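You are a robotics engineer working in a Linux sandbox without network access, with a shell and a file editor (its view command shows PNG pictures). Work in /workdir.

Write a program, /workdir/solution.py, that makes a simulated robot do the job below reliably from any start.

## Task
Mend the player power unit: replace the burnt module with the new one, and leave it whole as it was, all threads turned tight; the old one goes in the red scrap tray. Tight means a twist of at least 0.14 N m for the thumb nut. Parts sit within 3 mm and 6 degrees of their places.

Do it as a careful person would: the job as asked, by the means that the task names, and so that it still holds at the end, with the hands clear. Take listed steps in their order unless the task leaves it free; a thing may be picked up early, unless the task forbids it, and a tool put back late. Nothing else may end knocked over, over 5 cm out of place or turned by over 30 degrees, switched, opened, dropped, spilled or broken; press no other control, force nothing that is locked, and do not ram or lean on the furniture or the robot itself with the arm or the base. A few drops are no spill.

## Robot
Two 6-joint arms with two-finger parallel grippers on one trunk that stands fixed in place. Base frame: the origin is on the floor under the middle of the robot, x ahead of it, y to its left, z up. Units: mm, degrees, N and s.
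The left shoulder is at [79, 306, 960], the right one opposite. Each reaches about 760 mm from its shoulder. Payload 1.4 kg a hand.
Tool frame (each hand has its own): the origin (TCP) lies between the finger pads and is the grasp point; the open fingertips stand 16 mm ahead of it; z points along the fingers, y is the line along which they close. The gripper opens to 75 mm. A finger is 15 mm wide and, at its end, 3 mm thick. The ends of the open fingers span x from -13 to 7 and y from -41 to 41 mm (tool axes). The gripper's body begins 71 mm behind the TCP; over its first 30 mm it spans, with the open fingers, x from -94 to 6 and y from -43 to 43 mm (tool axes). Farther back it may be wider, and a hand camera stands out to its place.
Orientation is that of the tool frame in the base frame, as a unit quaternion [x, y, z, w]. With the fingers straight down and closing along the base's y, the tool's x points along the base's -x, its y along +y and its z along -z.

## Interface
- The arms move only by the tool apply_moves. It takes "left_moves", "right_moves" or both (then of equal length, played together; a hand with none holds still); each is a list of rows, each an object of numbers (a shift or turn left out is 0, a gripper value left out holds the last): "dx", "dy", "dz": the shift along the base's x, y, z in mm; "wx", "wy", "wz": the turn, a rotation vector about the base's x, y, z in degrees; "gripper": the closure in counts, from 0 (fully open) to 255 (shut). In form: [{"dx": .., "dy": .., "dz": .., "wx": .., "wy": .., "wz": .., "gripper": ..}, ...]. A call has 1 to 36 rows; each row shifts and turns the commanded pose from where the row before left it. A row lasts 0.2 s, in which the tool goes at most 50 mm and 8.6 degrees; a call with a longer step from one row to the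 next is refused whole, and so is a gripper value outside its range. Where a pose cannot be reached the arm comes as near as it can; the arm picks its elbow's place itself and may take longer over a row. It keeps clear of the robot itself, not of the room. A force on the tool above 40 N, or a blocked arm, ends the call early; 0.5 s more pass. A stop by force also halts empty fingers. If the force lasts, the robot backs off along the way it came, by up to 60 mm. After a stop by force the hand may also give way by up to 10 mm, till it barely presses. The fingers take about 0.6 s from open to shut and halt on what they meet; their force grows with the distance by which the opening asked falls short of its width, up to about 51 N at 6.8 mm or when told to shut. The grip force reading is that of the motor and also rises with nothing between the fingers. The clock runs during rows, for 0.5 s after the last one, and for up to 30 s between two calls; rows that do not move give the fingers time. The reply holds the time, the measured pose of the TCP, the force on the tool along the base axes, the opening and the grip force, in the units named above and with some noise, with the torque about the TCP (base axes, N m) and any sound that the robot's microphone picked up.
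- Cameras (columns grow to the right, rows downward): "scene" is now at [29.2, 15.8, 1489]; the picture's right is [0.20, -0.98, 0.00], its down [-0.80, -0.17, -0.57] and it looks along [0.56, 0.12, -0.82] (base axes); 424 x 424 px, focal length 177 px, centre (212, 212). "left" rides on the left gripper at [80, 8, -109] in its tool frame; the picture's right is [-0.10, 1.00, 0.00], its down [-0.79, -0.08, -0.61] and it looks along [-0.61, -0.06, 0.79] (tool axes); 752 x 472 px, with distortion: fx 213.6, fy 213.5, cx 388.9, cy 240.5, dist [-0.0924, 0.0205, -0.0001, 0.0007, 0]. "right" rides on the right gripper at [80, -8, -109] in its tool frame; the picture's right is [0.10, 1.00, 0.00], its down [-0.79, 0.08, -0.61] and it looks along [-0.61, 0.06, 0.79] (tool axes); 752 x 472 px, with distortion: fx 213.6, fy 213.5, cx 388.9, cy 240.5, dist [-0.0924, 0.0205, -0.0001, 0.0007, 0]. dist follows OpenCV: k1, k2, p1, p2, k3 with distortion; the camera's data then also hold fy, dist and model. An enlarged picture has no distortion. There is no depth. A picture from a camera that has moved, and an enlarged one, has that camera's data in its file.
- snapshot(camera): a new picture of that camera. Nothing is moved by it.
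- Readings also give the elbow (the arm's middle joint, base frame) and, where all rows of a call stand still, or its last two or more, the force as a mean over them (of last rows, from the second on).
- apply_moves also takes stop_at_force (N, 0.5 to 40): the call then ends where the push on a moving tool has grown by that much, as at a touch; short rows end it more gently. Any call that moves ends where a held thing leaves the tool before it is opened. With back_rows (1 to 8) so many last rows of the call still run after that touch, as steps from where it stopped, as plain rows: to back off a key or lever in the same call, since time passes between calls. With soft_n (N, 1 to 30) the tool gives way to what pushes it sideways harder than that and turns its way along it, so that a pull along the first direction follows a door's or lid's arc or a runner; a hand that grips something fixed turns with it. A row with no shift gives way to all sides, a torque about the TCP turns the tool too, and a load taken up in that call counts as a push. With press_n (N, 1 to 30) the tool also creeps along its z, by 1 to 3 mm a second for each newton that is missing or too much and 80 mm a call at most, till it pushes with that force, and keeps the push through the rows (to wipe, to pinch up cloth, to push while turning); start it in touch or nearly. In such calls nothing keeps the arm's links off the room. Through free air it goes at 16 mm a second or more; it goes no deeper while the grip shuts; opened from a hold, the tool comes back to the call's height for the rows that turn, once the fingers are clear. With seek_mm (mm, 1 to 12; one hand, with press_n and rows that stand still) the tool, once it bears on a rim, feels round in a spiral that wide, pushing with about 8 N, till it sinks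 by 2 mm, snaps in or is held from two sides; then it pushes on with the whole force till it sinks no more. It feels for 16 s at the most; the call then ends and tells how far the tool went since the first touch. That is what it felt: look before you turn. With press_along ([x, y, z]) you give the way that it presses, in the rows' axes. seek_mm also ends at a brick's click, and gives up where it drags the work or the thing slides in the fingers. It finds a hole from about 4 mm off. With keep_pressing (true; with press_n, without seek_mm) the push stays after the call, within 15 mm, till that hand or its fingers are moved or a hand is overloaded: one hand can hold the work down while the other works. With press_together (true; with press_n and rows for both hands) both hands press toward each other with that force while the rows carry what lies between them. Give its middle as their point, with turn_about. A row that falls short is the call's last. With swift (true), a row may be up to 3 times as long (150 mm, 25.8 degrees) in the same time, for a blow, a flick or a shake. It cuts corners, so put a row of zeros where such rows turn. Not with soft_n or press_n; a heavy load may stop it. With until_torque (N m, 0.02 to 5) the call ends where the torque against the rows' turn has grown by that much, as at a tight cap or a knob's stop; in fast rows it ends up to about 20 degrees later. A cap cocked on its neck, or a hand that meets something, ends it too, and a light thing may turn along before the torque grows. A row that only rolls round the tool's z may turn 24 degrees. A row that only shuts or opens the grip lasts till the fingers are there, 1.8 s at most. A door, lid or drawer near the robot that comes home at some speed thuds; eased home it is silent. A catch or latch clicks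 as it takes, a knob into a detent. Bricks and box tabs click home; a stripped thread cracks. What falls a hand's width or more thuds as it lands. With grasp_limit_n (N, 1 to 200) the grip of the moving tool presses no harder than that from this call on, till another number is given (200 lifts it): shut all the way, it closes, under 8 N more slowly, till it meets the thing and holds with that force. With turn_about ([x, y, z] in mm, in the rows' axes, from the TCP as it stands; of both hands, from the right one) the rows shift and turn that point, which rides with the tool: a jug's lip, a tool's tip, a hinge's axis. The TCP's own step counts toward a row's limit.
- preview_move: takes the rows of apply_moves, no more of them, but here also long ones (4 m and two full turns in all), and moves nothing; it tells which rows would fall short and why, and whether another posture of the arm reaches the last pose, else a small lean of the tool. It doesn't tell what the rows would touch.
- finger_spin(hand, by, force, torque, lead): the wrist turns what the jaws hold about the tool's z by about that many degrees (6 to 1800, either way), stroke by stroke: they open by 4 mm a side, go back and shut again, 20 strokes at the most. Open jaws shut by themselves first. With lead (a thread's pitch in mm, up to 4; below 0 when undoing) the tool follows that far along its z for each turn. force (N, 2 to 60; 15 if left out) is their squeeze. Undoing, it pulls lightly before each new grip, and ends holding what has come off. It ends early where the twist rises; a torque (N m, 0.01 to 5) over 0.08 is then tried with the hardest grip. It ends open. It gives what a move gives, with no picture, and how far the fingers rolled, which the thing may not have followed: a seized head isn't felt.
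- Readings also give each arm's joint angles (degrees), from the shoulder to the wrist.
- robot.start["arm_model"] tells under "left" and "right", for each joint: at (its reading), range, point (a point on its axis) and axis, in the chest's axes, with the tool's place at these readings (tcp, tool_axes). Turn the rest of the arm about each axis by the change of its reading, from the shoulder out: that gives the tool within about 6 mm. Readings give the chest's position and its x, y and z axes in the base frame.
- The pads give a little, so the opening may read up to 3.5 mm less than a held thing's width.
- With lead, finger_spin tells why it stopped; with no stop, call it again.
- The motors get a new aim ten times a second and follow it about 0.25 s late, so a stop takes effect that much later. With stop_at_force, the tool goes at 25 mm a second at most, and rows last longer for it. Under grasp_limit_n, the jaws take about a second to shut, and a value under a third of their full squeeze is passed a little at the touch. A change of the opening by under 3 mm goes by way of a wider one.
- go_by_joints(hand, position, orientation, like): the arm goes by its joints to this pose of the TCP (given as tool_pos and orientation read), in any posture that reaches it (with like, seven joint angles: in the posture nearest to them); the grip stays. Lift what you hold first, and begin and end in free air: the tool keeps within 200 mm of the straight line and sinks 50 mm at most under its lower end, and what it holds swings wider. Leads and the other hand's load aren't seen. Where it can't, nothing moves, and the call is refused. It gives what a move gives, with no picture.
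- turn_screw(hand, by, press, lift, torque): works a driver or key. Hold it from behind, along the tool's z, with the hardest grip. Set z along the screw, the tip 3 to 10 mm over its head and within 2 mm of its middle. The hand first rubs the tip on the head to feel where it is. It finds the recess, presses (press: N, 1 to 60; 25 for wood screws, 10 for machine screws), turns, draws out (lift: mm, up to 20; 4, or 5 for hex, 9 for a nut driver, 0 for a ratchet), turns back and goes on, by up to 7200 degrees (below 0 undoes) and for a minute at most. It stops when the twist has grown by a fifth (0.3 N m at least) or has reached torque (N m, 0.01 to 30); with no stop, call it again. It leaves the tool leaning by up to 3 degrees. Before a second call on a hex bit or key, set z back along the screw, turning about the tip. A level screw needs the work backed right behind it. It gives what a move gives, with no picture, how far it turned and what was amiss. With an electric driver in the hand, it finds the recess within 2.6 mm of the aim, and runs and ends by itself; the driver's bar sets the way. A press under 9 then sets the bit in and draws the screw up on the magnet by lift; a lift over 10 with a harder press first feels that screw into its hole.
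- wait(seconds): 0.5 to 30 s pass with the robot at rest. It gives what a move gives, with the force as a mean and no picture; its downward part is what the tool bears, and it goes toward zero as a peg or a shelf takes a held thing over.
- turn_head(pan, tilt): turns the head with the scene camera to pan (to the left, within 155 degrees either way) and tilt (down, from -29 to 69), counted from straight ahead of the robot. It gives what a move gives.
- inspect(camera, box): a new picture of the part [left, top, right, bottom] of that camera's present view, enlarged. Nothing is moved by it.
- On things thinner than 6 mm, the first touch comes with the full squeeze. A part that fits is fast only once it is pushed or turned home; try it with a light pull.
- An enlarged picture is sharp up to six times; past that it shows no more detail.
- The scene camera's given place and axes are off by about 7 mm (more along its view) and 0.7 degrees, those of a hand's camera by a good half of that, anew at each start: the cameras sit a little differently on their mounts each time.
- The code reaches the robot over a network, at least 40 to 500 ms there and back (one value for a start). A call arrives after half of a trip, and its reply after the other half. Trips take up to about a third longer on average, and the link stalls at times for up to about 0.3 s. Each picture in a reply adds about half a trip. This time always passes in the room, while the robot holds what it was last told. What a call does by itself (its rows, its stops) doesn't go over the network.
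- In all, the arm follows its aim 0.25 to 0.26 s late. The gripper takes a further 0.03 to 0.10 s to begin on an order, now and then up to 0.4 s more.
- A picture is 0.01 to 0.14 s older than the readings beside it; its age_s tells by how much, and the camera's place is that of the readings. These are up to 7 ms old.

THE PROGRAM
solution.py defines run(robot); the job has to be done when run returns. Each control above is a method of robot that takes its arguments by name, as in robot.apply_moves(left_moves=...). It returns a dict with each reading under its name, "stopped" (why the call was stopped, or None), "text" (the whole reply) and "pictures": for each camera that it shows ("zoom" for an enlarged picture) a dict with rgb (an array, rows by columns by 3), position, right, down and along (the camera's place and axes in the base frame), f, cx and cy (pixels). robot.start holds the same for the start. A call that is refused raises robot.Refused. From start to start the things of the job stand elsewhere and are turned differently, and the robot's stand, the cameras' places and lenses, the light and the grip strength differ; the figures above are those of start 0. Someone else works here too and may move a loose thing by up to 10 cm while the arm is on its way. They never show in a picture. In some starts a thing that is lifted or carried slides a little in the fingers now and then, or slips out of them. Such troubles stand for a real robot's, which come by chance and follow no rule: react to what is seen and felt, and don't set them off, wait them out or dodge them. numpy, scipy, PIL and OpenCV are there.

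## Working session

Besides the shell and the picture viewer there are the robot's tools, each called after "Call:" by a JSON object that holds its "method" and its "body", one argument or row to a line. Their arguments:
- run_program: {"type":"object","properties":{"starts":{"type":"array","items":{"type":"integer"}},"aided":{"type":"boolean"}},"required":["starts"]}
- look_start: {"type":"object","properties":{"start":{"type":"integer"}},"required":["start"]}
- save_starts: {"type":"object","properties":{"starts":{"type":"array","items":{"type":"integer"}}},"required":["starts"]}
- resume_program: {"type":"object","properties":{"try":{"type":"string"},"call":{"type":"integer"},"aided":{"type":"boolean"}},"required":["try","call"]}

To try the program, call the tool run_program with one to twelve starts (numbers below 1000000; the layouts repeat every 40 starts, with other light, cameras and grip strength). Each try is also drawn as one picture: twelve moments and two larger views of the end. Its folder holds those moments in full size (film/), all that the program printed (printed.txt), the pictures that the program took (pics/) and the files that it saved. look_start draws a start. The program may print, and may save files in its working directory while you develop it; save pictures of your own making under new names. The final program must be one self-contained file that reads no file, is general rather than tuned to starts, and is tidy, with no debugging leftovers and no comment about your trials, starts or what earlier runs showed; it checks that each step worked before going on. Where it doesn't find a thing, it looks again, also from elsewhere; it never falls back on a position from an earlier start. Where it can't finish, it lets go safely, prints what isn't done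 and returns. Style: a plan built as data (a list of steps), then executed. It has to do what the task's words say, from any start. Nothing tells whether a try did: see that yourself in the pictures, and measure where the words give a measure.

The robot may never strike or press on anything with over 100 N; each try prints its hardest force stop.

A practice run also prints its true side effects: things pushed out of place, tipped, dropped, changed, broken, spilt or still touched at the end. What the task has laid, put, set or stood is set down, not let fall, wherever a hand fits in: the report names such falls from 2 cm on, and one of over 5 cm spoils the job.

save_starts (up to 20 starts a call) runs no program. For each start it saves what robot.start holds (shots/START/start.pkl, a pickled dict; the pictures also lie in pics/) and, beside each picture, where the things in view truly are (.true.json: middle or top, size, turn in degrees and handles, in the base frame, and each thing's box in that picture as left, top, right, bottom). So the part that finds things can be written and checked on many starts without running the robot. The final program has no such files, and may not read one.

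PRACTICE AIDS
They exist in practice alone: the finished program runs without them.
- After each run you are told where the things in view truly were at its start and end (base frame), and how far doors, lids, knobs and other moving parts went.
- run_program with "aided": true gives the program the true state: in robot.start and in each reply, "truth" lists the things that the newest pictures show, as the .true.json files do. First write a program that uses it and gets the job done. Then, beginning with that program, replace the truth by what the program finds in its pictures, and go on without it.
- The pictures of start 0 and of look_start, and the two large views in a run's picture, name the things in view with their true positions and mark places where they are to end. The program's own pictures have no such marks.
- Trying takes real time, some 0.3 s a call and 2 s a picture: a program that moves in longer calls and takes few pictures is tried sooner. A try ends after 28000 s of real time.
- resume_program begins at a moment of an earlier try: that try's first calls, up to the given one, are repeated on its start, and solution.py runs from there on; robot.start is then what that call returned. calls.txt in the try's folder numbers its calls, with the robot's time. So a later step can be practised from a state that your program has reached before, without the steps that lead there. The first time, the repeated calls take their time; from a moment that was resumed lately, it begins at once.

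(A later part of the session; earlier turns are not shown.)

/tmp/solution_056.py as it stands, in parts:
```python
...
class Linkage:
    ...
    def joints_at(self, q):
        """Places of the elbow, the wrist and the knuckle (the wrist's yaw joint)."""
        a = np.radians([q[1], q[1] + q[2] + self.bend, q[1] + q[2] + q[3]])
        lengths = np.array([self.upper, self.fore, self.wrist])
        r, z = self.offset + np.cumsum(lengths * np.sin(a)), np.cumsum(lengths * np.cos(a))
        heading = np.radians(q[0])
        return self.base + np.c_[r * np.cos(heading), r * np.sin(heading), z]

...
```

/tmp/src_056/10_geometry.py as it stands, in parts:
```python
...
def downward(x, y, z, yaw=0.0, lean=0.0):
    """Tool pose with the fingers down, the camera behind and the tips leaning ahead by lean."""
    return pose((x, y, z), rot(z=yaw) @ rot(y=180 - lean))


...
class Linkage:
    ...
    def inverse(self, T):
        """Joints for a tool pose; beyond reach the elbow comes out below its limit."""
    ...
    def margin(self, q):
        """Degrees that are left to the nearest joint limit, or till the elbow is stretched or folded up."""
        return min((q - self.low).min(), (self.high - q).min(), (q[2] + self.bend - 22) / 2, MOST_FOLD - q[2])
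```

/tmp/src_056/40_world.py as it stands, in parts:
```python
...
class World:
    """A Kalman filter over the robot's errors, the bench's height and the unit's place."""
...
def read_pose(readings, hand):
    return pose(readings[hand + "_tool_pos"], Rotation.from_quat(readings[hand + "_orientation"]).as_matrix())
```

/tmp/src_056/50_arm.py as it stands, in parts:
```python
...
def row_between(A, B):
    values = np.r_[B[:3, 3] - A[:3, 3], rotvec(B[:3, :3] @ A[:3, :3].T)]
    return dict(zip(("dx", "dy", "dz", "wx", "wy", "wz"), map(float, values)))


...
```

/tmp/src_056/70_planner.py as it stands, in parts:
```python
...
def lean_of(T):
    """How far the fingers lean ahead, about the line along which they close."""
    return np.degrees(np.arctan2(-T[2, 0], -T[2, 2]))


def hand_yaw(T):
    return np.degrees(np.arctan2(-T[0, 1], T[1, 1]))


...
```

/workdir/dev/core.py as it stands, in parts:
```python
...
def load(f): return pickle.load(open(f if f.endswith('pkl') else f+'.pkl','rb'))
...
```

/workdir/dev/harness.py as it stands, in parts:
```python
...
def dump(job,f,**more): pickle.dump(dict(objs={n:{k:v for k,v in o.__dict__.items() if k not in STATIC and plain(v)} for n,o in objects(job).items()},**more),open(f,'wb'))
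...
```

View /workdir/runs/056_start1149/film.png

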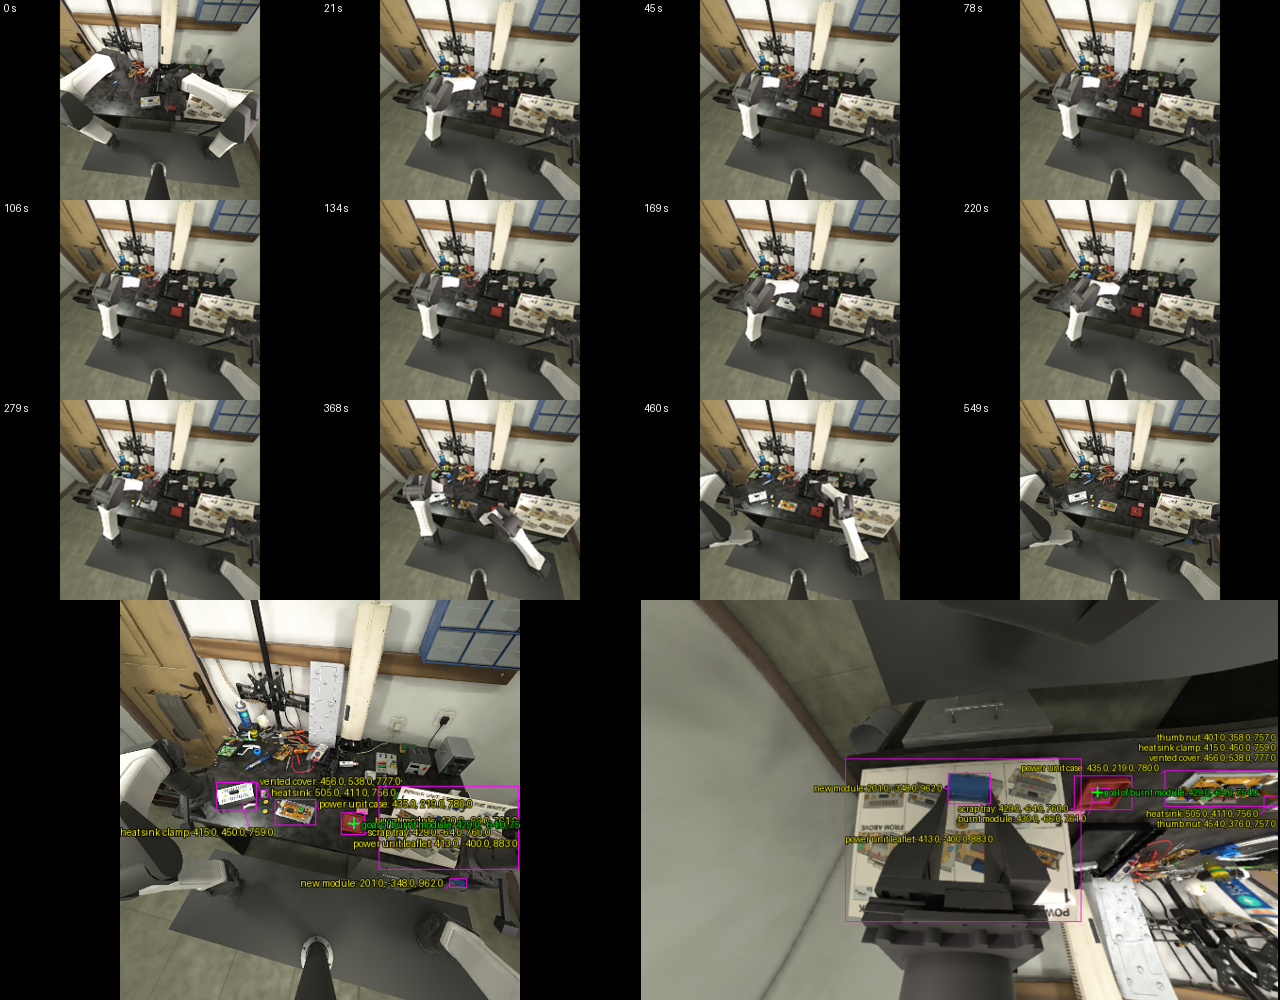

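```bash
cd /workdir; cat > solution.py <<'E'
import sys; sys.path.insert(0,'/workdir/dev')
from core import *
import re
def run(robot):
    print(robot.start['text'][:1500])
    w=World(load('/workdir/shots/29/start.pkl')); out=[]
    A=read_pose(robot.start,'right'); print(A[:3,3],w.links['right'].inverse(A),lean_of(A),hand_yaw(A))
    rng=np.random.default_rng(0); t0=time.time()
    while len(out)<260 and time.time()-t0<100:
        h=('left','right')[len(out)%2]; k=w.links[h]; A=read_pose(robot.start,h)
        x,y=rng.uniform(270,400),rng.uniform(-130,420)*(1 if h=='left' else -1); hd=np.degrees(np.arctan2(y-k.base[1],x-k.base[0]))
        T=downward(x,y,rng.uniform(765,800),hd+rng.uniform(-100,100),rng.uniform(10,50)); q=k.inverse(T)
        if k.margin(q)<4: continue
        r=robot.preview_move(**{h+'_moves':[row_between(A,T)]}); out.append((h,T,q,r['text']))
    pickle.dump(out,open('/workdir/dev/preview.pkl','wb')); print(len(out))
E
```

```text
(no output)
```

Call:
{"method": "resume_program", "body": {
  "try": "056_start1149",
  "call": 277
}}

```text
start 1149: the program ran to its end; ended at 499 s after 173 calls; force stops 0; side effects: pu module is still touched; picture: runs/057_start1149/film.png
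truly, at the start (base frame, mm): power unit case middle [436.0, 122.0, 780.0], turned -78.0 degrees; heat sink middle [426.0, 140.0, 781.0], turned -78.0 degrees; vented cover middle [436.0, 122.0, 793.0], turned -78.0 degrees; new module middle [533.0, -149.0, 760.0], turned 16.0 degrees; thumb nut middle [419.0, 198.0, 809.0], turned -78.0 degrees; thumb nut middle [453.0, 46.0, 809.0], turned -78.0 degrees; red scrap tray top [429.0, -64.0, 754.0], turned -92.0 degrees; scrap tray middle [429.0, -64.0, 760.0], turned -92.0 degrees; parts pad middle [515.0, -104.0, 754.0], turned -90.0 degrees; power unit leaflet middle [413.0, -400.0, 883.0], turned -91.0 degrees; soldering iron middle [668.0, -205.0, 789.0], turned 0.0 degrees
truly, at the end (base frame, mm): power unit case middle [435.0, 219.0, 780.0], turned -95.0 degrees; heat sink middle [505.0, 411.0, 756.0], turned 14.0 degrees; vented cover middle [456.0, 538.0, 777.0], turned -58.0 degrees; new module middle [323.0, 194.0, 817.0], turned 93.0 degrees; heat sink clamp middle [415.0, 450.0, 759.0], turned -56.0 degrees; thumb nut middle [454.0, 376.0, 757.0], turned 104.0 degrees; thumb nut middle [401.0, 358.0, 757.0], turned -117.0 degrees; burnt module middle [430.0, -66.0, 761.0], turned -45.0 degrees; red scrap tray top [429.0, -64.0, 754.0], turned -92.0 degrees; scrap tray middle [429.0, -64.0, 760.0], turned -92.0 degrees; parts pad middle [515.0, -104.0, 754.0], turned -90.0 degrees; player front panel middle [722.0, 122.0, 789.0], turned -5.0 degrees; large cross screwdriver middle [674.0, 76.0, 795.0], turned -178.0 degrees
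truly, parts that move: tweezers leg turns from 0 (shut) to 4 (open) degrees: -0 at the start, -0 to -0 on the way, -0 at the end; meter dial turns from 0 (shut) to 180 (open) degrees: 90 at the start, 90 to 90 on the way, 90 at the end; narrow ribbon cable turns from -12 (shut) to 80 (open) degrees: 2 at the start, 2 to 2 on the way, 2 at the end; wide ribbon cable turns from -12 (shut) to 80 (open) degrees: -0 at the start, -0 to -0 on the way, -0 at the end
t: 473.7
left_tool_pos: [247.4, 428.9, 982.6]
left_orientation: [-0.304, 0.948, 0.013, 0.096]
left_contact_force: [0.5, -0.1, 0.6]
left_ft_torque: [-0.01, 0.01, 0.01]
left_opening: 49.5
left_gripper_force: 0.1
left_joint angles: [-36.0, -10.2, 0.0, 112.4, 67.0, 88.0, -0.1]
left_elbow: [36.4, 286.1, 1223.5]
right_tool_pos: [310.0, 206.8, 844.2]
right_orientation: [-0.042, 0.93, 0.017, 0.364]
right_contact_force: [-0.9, 1.1, 0.0]
right_ft_torque: [-0.01, 0.03, 0.01]
right_opening: 30.8
right_gripper_force: 55.7
right_joint angles: [71.2, 60.7, 0.0, 48.4, 50.3, 128.3, 58.9]
right_elbow: [141.7, -62.2, 1089.0]
right hand out of reach, approached as far as the arm can: row 5 (row 5: the arm would meet the robot's body; short by 25.0 mm and 0.0 degrees)
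right joints allow a turn about the tool's z of: [50.0, -40.0]
chest position: [-0.1, -0.0, 960.0]
chest axes: [[1.0, 0.0, 0.0], [0.0, 1.0, 0.0], [0.0, 0.0, 1.0]]
head pan, tilt: [11.9, 55.1]
[310.  206.8 844.2] [71.23 60.79 48.29 50.29 38.32 58.82] 42.753251151454876 5.195015397934905
173
```

```bash
cd /workdir; cp /tmp/solution_056.py solution.py; cd dev; cat > pv.py <<'E'
from core import *
import re,collections
D=load('/workdir/dev/preview.pkl'); w=World(load('/workdir/shots/29/start.pkl'))
print(collections.Counter(re.sub(r'[-\d.]+','#',d[3])[:200] for d in D))
rows=[]
for h,T,q,t in D:
    k=w.links[h]; e,wr,kn=k.joints_at(q); cam=(T@w.mounts[h])[:3,3]; fore=np.linspace(e,wr,12); r=np.hypot(*fore[:,:2].T)
    rows.append((min(r.min(),np.hypot(*kn[:2])),h[0],T[:3,3].round(),q.round(),'wr',wr.round(),'kn',kn.round(),'cam',cam.round(),"BODY" if 'body' in t else 'OTHER' if 'other arm' in t else ''))
rows.sort(key=lambda r:r[0])
for i,r in enumerate(rows):
    if i<22 or r[-1]: print('%.0f'%r[0],*r[1:])
k=w.links['right']; print(k.joints_at(np.array([71.23,60.79,48.29,50.29,38.32,58.82])))
E
python3 pv.py
```

```text
Counter({"right hand would fall short: row # (row #: the arm would meet the robot's body; short by # mm and # degrees; another posture of the arm reaches the last pose)": 51, 'every row is in reach': 47, 'left hand would fall short: row # (row #: the arm would meet the other arm; short by # mm and # degrees; no clear posture reaches the last pose from here)': 36, 'left hand would fall short: row # (row #: the arm would meet the other arm; short by # mm and # degrees; no clear posture reaches the last pose from here; it does with the tool turned by [#, #, #] deg': 29, 'left hand would fall short: row # (row #: the arm would meet the other arm; short by #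 mm and # degrees; another posture of the arm reaches the last pose)': 7, "right hand would fall short: row # (row #: the arm would meet the robot's body; short by # mm and # degrees; no clear posture reaches the last pose from here; it does with the tool turned by [#, #, #]": 3})
182 l [272. -41. 775.] [-65.  29. 125.  -4. -25. -36.] wr [193.  19. 997.] kn [208. -15. 933.] cam [154.  15. 812.] OTHER
189 l [333. -30. 799.] [-63.  45.  89.  48. -48. -94.] wr [ 251.  -79. 1016.] kn [250. -76. 942.] cam [211. -89. 812.] OTHER
192 l [ 279. -107.  784.] [-62.  51.  76.  47.  11.  62.] wr [ 272. -105. 1030.] kn [ 275. -112.  956.] cam [343. -28. 873.] OTHER
193 l [290.  -6. 781.] [-62.  34. 111.  28. -35. -77.] wr [ 226.  -16. 1015.] kn [231. -24. 941.] cam [165. -37. 822.] OTHER
197 r [370. 122. 785.] [61. 56. 71. 37. 38. 64.] wr [ 286.  113. 1010.] kn [296. 132. 940.] cam [239. 132. 816.] BODY
200 r [280.  -6. 785.] [ 61.  22. 147. -34.  21.  19.] wr [ 170. -104.  978.] kn [196. -58. 926.] cam [170. -84. 796.] BODY
200 r [316. 123. 798.] [61. 52. 70. 45. 17. 52.] wr [ 290.  107. 1041.] kn [298. 121. 969.] cam [205. 102. 872.] 
204 r [314. 130. 782.] [ 60.  58.  62.  47.  -5. -21.] wr [ 306.  119. 1026.] kn [315. 133. 954.] cam [306.  27. 870.] 
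204 r [312.  27. 789.] [ 59.  35. 106.  25.  30.  64.] wr [ 249.   20. 1024.] kn [258.  35. 952.] cam [185.  38. 837.] BODY
208 r [336.  83. 781.] [59. 43. 95. 20. 22. 42.] wr [ 274.   48. 1014.] kn [289.  73. 946.] cam [216.  48. 834.] BODY
211 r [298.  89. 784.] [58. 49. 78. 46. 11. 60.] wr [ 300.   82. 1030.] kn [305.  88. 956.] cam [196.  86. 874.] 
213 l [353. -35. 794.] [-57.  32. 120. -10. -31. -34.] wr [238.  23. 997.] kn [263. -15. 938.] cam [224.   2. 809.] OTHER
219 l [394. -48. 799.] [-56.  54.  71.  53. -43. -87.] wr [ 324.  -89. 1025.] kn [326. -91. 951.] cam [ 278. -112.  825.] OTHER
219 r [285.  -6. 793.] [ 56.  18. 144. -27.   9.   9.] wr [ 192. -107.  995.] kn [222. -65. 942.] cam [ 193. -103.  814.] BODY
221 l [321. -89. 782.] [-55.  41.  97.  16.   7.  14.] wr [ 290.  -29. 1016.] kn [309. -55. 950.] cam [288.  27. 843.] OTHER
221 r [274.  62. 788.] [ 55.  30. 118.   3. -18. -29.] wr [ 251.  -27. 1014.] kn [272.   3. 950.] cam [279. -66. 834.] BODY
222 l [289.  24. 791.] [-55.  18. 148. -30. -13. -13.] wr [188. 120. 991.] kn [218.  78. 938.] cam [186. 110. 809.] OTHER
225 r [388. 106. 794.] [ 54.  42. 100.  -3.  14.  15.] wr [ 292.   21. 1001.] kn [321.  61. 945.] cam [283.  25. 819.] BODY
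232 r [298.  58. 769.] [ 52.  46.  90.  43. -26. -86.] wr [ 321.   34. 1012.] kn [323.  36. 938.] cam [392. -15. 833.] BODY
234 r [370.  62. 789.] [51. 40. 97. 14. 10. 19.] wr [ 310.   13. 1020.] kn [332.  40. 955.] cam [267.  -6. 845.] BODY
235 r [364.  84. 777.] [51. 45. 91. 17. -2. -4.] wr [ 323.   28. 1011.] kn [344.  54. 945.] cam [303. -20. 839.] BODY
235 l [313. -34. 789.] [-51.  34. 106.  19.  11.  27.] wr [ 292.   11. 1028.] kn [308.  -9. 959.] cam [300.  83. 858.] OTHER
237 l [ 379. -122.  790.] [-51.  50.  78.  23.  11.  19.] wr [ 344.  -52. 1022.] kn [366. -79. 956.] cam [350.  -1. 845.] OTHER
238 l [346. -67. 788.] [-51.  53.  70.  60.  17. 100.] wr [ 355.  -66. 1034.] kn [353. -63. 960.] cam [445. -20. 869.] OTHER
238 l [376. -81. 797.] [-51.  54.  66.  49. -15. -54.] wr [ 358.  -71. 1042.] kn [367. -81. 969.] cam [266. -82. 877.] OTHER
239 l [314.  37. 784.] [-50.  21. 134.  -6. -15. -22.] wr [ 236.   89. 1009.] kn [261.  60. 946.] cam [200.  95. 829.] OTHER
239 r [323.  21. 768.] [ 50.  36. 108.  14.  -6. -16.] wr [ 297.  -19. 1008.] kn [314.   1. 939.] cam [285. -88. 840.] BODY
240 l [320. 106. 782.] [ -50.   35.  111.   49.  -39. -114.] wr [ 292.   27. 1008.] kn [280.  42. 936.] cam [244.  -2. 812.] OTHER
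241 l [313.   5. 790.] [-49.  32. 108.  24.   1.   5.] wr [ 298.   23. 1034.] kn [311.   8. 962.] cam [257.  96. 874.] OTHER
241 l [373.  21. 768.] [-49.  33. 123.  -9. -28. -36.] wr [268.  58. 983.] kn [295.  28. 921.] cam [241.  40. 795.] OTHER
242 l [271.  71. 768.] [-49.  21. 134.   7. -11. -31.] wr [ 239.   93. 1009.] kn [254.  76. 939.] cam [165. 111. 841.] OTHER
242 l [381. -31. 782.] [-49.  35. 116. -10. -13. -15.] wr [285.  41. 994.] kn [315.   6. 936.] cam [270.  40. 812.] OTHER
242 r [345.  22. 793.] [ 49.  27. 134. -31.   2.   2.] wr [241. -92. 983.] kn [277. -49. 935.] cam [258. -81. 804.] BODY
243 l [280.  79. 776.] [-49.  14. 150. -19. -10. -14.] wr [198. 143. 997.] kn [226. 111. 937.] cam [173. 152. 818.] OTHER
243 l [349. -25. 769.] [-49.  32. 127. -22.  -1.  -1.] wr [261.  72. 976.] kn [294.  34. 921.] cam [264.  78. 795.] OTHER
244 l [382.   6. 770.] [-48.  35. 116.  -3. -24. -33.] wr [288.  45. 991.] kn [313.  16. 927.] cam [254.  32. 806.] OTHER
248 l [329.  87. 773.] [-47.  24. 132.   4. -30. -53.] wr [ 251.   94. 1003.] kn [269.  75. 934.] cam [201.  69. 815.] OTHER
248 l [357. -20. 798.] [-47.  42.  88.  37.   6.  26.] wr [ 347.  -10. 1042.] kn [358. -22. 970.] cam [336.  82. 884.] OTHER
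248 r [328. -94. 776.] [ 47.  23. 132.   7.  32.  58.] wr [ 253.  -93. 1006.] kn [269. -76. 936.] cam [202. -66. 818.] BODY
249 r [353. -60. 785.] [ 47.  40.  98.  51.  32. 106.] wr [ 332.   -8. 1022.] kn [325. -16. 948.] cam [277.  41. 834.] BODY
249 l [318. -14. 779.] [-47.  27. 140. -36.  12.  11.] wr [235. 114. 969.] kn [273.  74. 920.] cam [263. 110. 789.] OTHER
250 r [ 334. -130.  794.] [ 47.  22. 130.  19.  43.  77.] wr [ 256.  -92. 1017.] kn [264. -83. 944.] cam [219. -63. 817.] BODY
252 r [386. 103. 772.] [ 47.  46.  96.   0. -20. -25.] wr [340.  -5. 985.] kn [371.  28. 926.] cam [367. -28. 801.] BODY
253 l [386. -88. 765.] [-47.  53.  77.  30.  18.  41.] wr [ 370.  -37. 1004.] kn [386. -55. 934.] cam [396.  31. 829.] OTHER
255 l [390. -46. 786.] [-47.  52.  74.  42. -10. -38.] wr [ 378.  -35. 1030.] kn [388. -46. 958.] cam [286. -26. 870.] OTHER
255 r [346.  63. 798.] [ 45.  34. 111.   1. -28. -35.] wr [ 315.  -48. 1011.] kn [344. -19. 949.] cam [351. -70. 824.] BODY
256 l [345. 104. 774.] [-44.  27. 124.  17. -34. -71.] wr [ 282.   82. 1007.] kn [292.  73. 935.] cam [230.  45. 816.] OTHER
256 r [344. -47. 786.] [ 45.  27. 119.  12.  14.  32.] wr [ 293.  -71. 1024.] kn [312. -52. 955.] cam [228. -74. 850.] BODY
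257 l [381. -87. 778.] [-47.  57.  66.  48.  24.  68.] wr [ 388.  -51. 1021.] kn [396. -60. 948.] cam [443.  15. 843.] OTHER
257 l [357.  74. 767.] [ -44.   40.  102.   44.  -30. -102.] wr [ 336.   29. 1006.] kn [330.  35. 932.] cam [281. -25. 819.] OTHER
257 l [275. -23. 798.] [-44.  32. 112.  26.  43.  76.] wr [ 313.   55. 1021.] kn [322.  47. 948.] cam [356.  83. 821.] OTHER
261 r [325. -78. 769.] [ 43.  21. 141. -16.  10.  15.] wr [ 241. -131.  992.] kn [ 271. -103.  931.] cam [ 213. -140.  814.] BODY
262 l [293.  83. 767.] [-42.  26. 125.  19.  -9. -44.] wr [ 288.   92. 1012.] kn [297.  84. 939.] cam [190.  87. 855.] OTHER
264 r [ 343. -136.  796.] [ 42.  27. 118.  39.  38.  96.] wr [ 306.  -80. 1029.] kn [303. -83. 955.] cam [258. -38. 834.] BODY
265 r [310. -18. 795.] [ 41.  32. 108.  36. -30. -82.] wr [ 333.  -60. 1035.] kn [336. -57. 961.] cam [ 387. -116.  850.] BODY
266 l [367. 128. 776.] [-41.  24. 136.  -6. -36. -50.] wr [263. 125. 993.] kn [288. 103. 927.] cam [238.  95. 800.] OTHER
268 l [292.  85. 791.] [-40.  11. 146. -10.   8.  12.] wr [ 230.  156. 1017.] kn [260. 131. 954.] cam [225. 194. 838.] OTHER
268 l [339.  -5. 792.] [-40.  36. 103.  30.  32.  70.] wr [ 350.   53. 1028.] kn [360.  44. 956.] cam [396. 108. 840.] OTHER
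268 r [292. -88. 797.] [ 40.  10. 145.  -7.  -8. -12.] wr [ 230. -157. 1023.] kn [ 260. -132.  960.] cam [ 225. -196.  845.] BODY
268 r [ 297. -214.  782.] [ 40.  13. 148.  11.  45.  80.] wr [ 226. -161. 1004.] kn [ 233. -155.  930.] cam [ 193. -130.  803.] BODY
269 l [290. 118. 793.] [-40.  19. 128.  26.  10.  52.] wr [ 282.  116. 1038.] kn [289. 109. 965.] cam [301. 218. 883.] OTHER
272 l [344.  65. 781.] [-39.  34. 108.  28.  -4. -19.] wr [ 344.   70. 1025.] kn [354.  61. 953.] cam [253. 106. 873.] OTHER
272 l [310. 137. 796.] [-38.  20. 125.  36. -24. -92.] wr [ 295.  114. 1040.] kn [294. 114. 966.] cam [235.  46. 863.] OTHER
274 l [315. 107. 799.] [-38.  17. 131.  13.  -5. -12.] wr [ 280.  129. 1040.] kn [300. 114. 970.] cam [215. 161. 874.] OTHER
275 r [352.   6. 784.] [ 38.  35. 110.  15. -34. -57.] wr [ 345.  -77. 1012.] kn [365. -62. 942.] cam [ 384. -120.  821.] BODY
277 l [318.  79. 774.] [-36.  23. 130.   7.  19.  42.] wr [ 292.  129. 1012.] kn [312. 115. 942.] cam [308. 200. 835.] OTHER
282 r [383. -44. 783.] [ 35.  28. 127. -11. -14. -18.] wr [ 309. -128.  999.] kn [ 345. -103.  940.] cam [ 319. -158.  818.] BODY
282 l [374.  47. 793.] [-35.  33. 106.  27.  21.  56.] wr [ 362.   86. 1034.] kn [376.  76. 962.] cam [389. 165. 859.] OTHER
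286 l [319. 130. 773.] [-32.  21. 132.  10.   9.  29.] wr [ 295.  152. 1015.] kn [313. 141. 944.] cam [273. 232. 850.] OTHER
286 r [ 308. -186.  770.] [ 32.  24. 129.  35.  26. 107.] wr [ 306. -145. 1011.] kn [ 297. -150.  938.] cam [265. -73. 831.] BODY
290 l [291. 249. 777.] [ -30.   18.  140.   31.  -39. -104.] wr [ 277.  174. 1006.] kn [267. 180. 933.] cam [241. 127. 810.] OTHER
292 r [ 392. -173.  797.] [ 29.  17. 138.  -8.  25.  33.] wr [ 284. -177. 1014.] kn [ 319. -158.  952.] cam [ 262. -154.  829.] BODY
293 r [359. -84. 770.] [ 30.  28. 125.   6. -23. -46.] wr [ 328. -145. 1004.] kn [ 351. -131.  935.] cam [ 346. -208.  823.] BODY
293 r [ 272. -189.  772.] [ 28.  14. 141.  26. -14. -95.] wr [ 273. -187. 1018.] kn [ 271. -188.  944.] cam [ 335. -272.  858.] BODY
294 l [399.  16. 794.] [-33.  41.  94.  34.  32.  69.] wr [ 401.   77. 1030.] kn [413.  69. 957.] cam [440. 136. 841.] OTHER
295 l [362. 123. 783.] [-30.  29. 114.  29. -12. -57.] wr [ 357.  130. 1028.] kn [365. 125. 955.] cam [267.  82. 870.] OTHER
296 l [325. 211. 800.] [-27.  18. 128.  38. -28. -99.] wr [ 317.  170. 1041.] kn [312. 173. 967.] cam [279.  98. 858.] OTHER
296 l [391. 112. 792.] [-30.  30. 111.  21.  -0.  -0.] wr [ 366.  126. 1035.] kn [385. 116. 964.] cam [300. 172. 873.] OTHER
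296 r [ 382. -127.  794.] [ 27.  18. 149. -35.  -5.  -4.] wr [ 253. -203.  987.] kn [ 302. -178.  938.] cam [ 273. -207.  808.] BODY
298 l [391. 130. 796.] [-25.  18. 139. -17.   6.   8.] wr [ 288.  193. 1009.] kn [330. 173. 952.] cam [287. 212. 828.] OTHER
299 l [346. 175. 793.] [-24.  15. 134.   9.  -5. -12.] wr [ 302.  190. 1033.] kn [326. 179. 964.] cam [235. 205. 866.] OTHER
299 l [296. 108. 783.] [-25.  19. 137.  11.  40.  71.] wr [ 295.  190. 1009.] kn [310. 183. 937.] cam [327. 237. 813.] OTHER
300 l [316. 183. 783.] [-24.  18. 133.  17.  -5. -24.] wr [ 308.  189. 1027.] kn [322. 183. 955.] cam [214. 189. 871.] OTHER
300 r [ 373. -126.  791.] [ 24.  18. 150. -36. -14. -12.] wr [ 251. -214.  982.] kn [ 301. -191.  933.] cam [ 279. -223.  802.] BODY
300 r [397. -71. 768.] [ 28.  31. 125.  -8. -22. -31.] wr [ 333. -153.  988.] kn [ 368. -134.  925.] cam [ 351. -193.  804.] BODY
300 r [ 352. -143.  771.] [ 26.  23. 130.   9. -14. -35.] wr [ 321. -174. 1011.] kn [ 342. -164.  941.] cam [ 307. -250.  841.] BODY
300 r [ 286. -209.  774.] [ 23.  10. 147.   7.   7.  23.] wr [ 261. -216. 1018.] kn [ 280. -209.  946.] cam [ 178. -215.  856.] BODY
300 l [332. 172. 775.] [-25.  23. 128.  18.   2.   8.] wr [ 326.  173. 1020.] kn [340. 167. 947.] cam [253. 234. 866.] OTHER
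301 r [ 357. -106.  770.] [ 25.  23. 139. -15. -25. -33.] wr [ 291. -190.  988.] kn [ 327. -173.  925.] cam [ 311. -229.  803.] BODY
301 r [ 340. -240.  792.] [ 24.  19. 131.  30.  35.  90.] wr [ 315. -185. 1027.] kn [ 315. -185.  953.] cam [ 280. -126.  836.] BODY
301 l [389. -60. 768.] [-37.  65.  58.  63.  44.  98.] wr [454.  -2. 990.] kn [448.   2. 917.] cam [486.  32. 789.] OTHER
302 l [387. 191. 766.] [-25.  24. 133.  -0. -24. -44.] wr [312. 182. 998.] kn [338. 169. 930.] cam [268. 147. 815.] OTHER
303 l [314. 230. 798.] [-19.   6. 146.  10. -16. -38.] wr [ 264.  228. 1037.] kn [287. 220. 967.] cam [202. 194. 864.] OTHER
303 l [379. 138. 782.] [-26.  29. 115.  25.  12.  48.] wr [ 366.  148. 1026.] kn [378. 142. 954.] cam [359. 243. 864.] OTHER
304 l [337. 154. 796.] [-19.  10. 153. -20.  24.  27.] wr [ 246.  236. 1005.] kn [289. 222. 947.] cam [265. 267. 820.] OTHER
304 l [369. 208. 776.] [-22.  20. 135.   5. -22. -45.] wr [ 307.  198. 1012.] kn [330. 188. 943.] cam [256. 159. 832.] OTHER
306 l [297. 206. 765.] [-21.  17. 140.  20.  16.  78.] wr [ 294.  212. 1011.] kn [298. 210. 937.] cam [322. 311. 848.] OTHER
306 l [353.  18. 766.] [-33.  52.  83.  60.  40. 113.] wr [431.  58. 990.] kn [415.  69. 919.] cam [460.  97. 793.] OTHER
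307 l [386.  -5. 787.] [-33.  51.  80.  53.  43.  95.] wr [ 438.   59. 1012.] kn [434.  61. 938.] cam [471.  98. 812.] OTHER
308 l [338. 125. 775.] [-22.  22. 135.   5.  34.  59.] wr [ 312.  200. 1004.] kn [333. 192. 933.] cam [337. 255. 812.] OTHER
308 l [385. 172. 790.] [-19.  16. 147. -24.   8.   9.] wr [271. 229. 998.] kn [317. 213. 943.] cam [275. 247. 817.] OTHER
310 r [ 358. -177.  779.] [ 18.  16. 143.  -9. -16. -25.] wr [ 285. -229. 1005.] kn [ 320. -218.  941.] cam [ 278. -276.  826.] BODY
311 l [369. 173. 771.] [-21.  23. 129.   7.   9.  23.] wr [ 331.  197. 1012.] kn [355. 188. 942.] cam [294. 260. 843.] OTHER
311 r [377. -85. 781.] [ 25.  32. 115.  22. -36. -71.] wr [ 373. -156. 1013.] kn [ 387. -150.  940.] cam [ 405. -212.  821.] BODY
312 r [ 373. -194.  770.] [ 23.  29. 119.  31.  23.  87.] wr [ 362. -172. 1014.] kn [ 363. -172.  940.] cam [316. -93. 840.] BODY
312 r [ 308. -198.  777.] [ 12.  11. 149.   0. -28. -52.] wr [ 265. -255. 1010.] kn [ 289. -250.  940.] cam [ 272. -319.  825.] BODY
317 l [377. 192. 782.] [-20.  27. 119.  26.  10.  47.] wr [ 368.  190. 1027.] kn [379. 186. 954.] cam [345. 289. 870.] OTHER
318 l [342. 197. 795.] [-14.  18. 130.  26.  26.  76.] wr [ 335.  233. 1037.] kn [342. 231. 963.] cam [351. 317. 857.] OTHER
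319 l [340. 114. 798.] [-22.  33. 109.  49.  38. 108.] wr [ 395.  166. 1027.] kn [381. 171. 954.] cam [422. 216. 832.] OTHER
324 r [ 281. -275.  795.] [ -6.   6. 145.  28. -30. -90.] wr [ 277. -321. 1035.] kn [ 277. -321.  961.] cam [ 277. -400.  850.] BODY
324 r [ 358. -292.  768.] [ 18.  29. 127.  29.  44.  97.] wr [ 346. -208.  991.] kn [ 340. -210.  918.] cam [ 321. -164.  791.] BODY
325 l [365. 159. 781.] [-13.  22. 133.   7.  37.  61.] wr [ 330.  237. 1007.] kn [353. 232. 937.] cam [350. 290. 813.] OTHER
326 l [379. 287. 789.] [ -17.   29.  119.   38.  -42. -100.] wr [ 373.  204. 1014.] kn [365. 207. 941.] cam [349. 157. 815.] OTHER
329 r [ 363. -334.  789.] [ -1.  11. 146.  -6.  17.  27.] wr [ 282. -304. 1017.] kn [ 317. -305.  952.] cam [ 252. -273.  837.] BODY
333 l [367. 339. 770.] [ -5.  18. 148. -16. -33. -44.] wr [277. 282. 986.] kn [313. 279. 922.] cam [272. 245. 796.] OTHER
335 r [ 382. -211.  772.] [  6.  20. 143. -13. -28. -39.] wr [ 300. -275.  991.] kn [ 337. -271.  927.] cam [ 309. -321.  804.] BODY
338 l [295. 159. 783.] [-11.  27. 128.  39.  48. 109.] wr [351. 246. 997.] kn [333. 249. 925.] cam [355. 281. 794.] OTHER
342 l [348. 304. 772.] [  5.  16. 142.   3.  16.  38.] wr [ 299.  320. 1011.] kn [323. 322. 941.] cam [256. 380. 837.] OTHER
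344 r [ 378. -290.  774.] [ 13.  33. 115.  44.  35. 110.] wr [ 397. -224. 1006.] kn [ 382. -227.  934.] cam [ 378. -161.  815.] BODY
344 r [ 301. -358.  773.] [ -9.  14. 142.  20.  21.  79.] wr [ 296. -338. 1018.] kn [ 301. -338.  944.] cam [ 291. -245.  846.] BODY
346 r [ 306. -286.  780.] [  -5.   17.  136.   35.  -26. -107.] wr [ 321. -323. 1022.] kn [ 312. -322.  948.] cam [ 334. -403.  842.] BODY
348 r [ 363. -260.  789.] [ -2.  19. 131.  22. -32. -76.] wr [ 340. -312. 1026.] kn [ 350. -312.  952.] cam [ 340. -385.  837.] BODY
359 r [ 306. -386.  766.] [-16.  16. 141.  14.  18.  65.] wr [ 294. -369. 1010.] kn [ 304. -371.  937.] cam [ 283. -276.  842.] BODY
365 l [398. 320. 769.] [  1.  29. 120.  25. -19. -71.] wr [ 385.  304. 1014.] kn [393. 304. 941.] cam [358. 214. 844.] OTHER
366 r [ 296. -386.  768.] [-15.  19. 136.  31.  22. 106.] wr [ 316. -367. 1012.] kn [ 308. -365.  939.] cam [ 345. -281.  838.] BODY
366 r [ 376. -237.  799.] [  -2.   28.  117.   42.  -39. -101.] wr [ 392. -310. 1028.] kn [ 384. -310.  954.] cam [ 398. -367.  832.] BODY
390 r [ 321. -350.  782.] [ -27.   22.  133.   33.  -40. -101.] wr [ 306. -426. 1010.] kn [ 298. -421.  936.] cam [ 288. -478.  813.] BODY
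399 r [ 352. -380.  780.] [ -24.   26.  123.   37.  -30. -101.] wr [ 347. -426. 1020.] kn [ 341. -423.  946.] cam [ 329. -502.  836.] BODY
443 r [ 391. -402.  766.] [-33.  35. 120.  24. -49. -89.] wr [ 334. -482.  981.] kn [ 335. -482.  907.] cam [ 321. -518.  777.] BODY
[[ 140.59  -63.06 1088.84]
 [ 221.42  174.79 1065.4 ]
 [ 229.81  199.47  996.16]]
```

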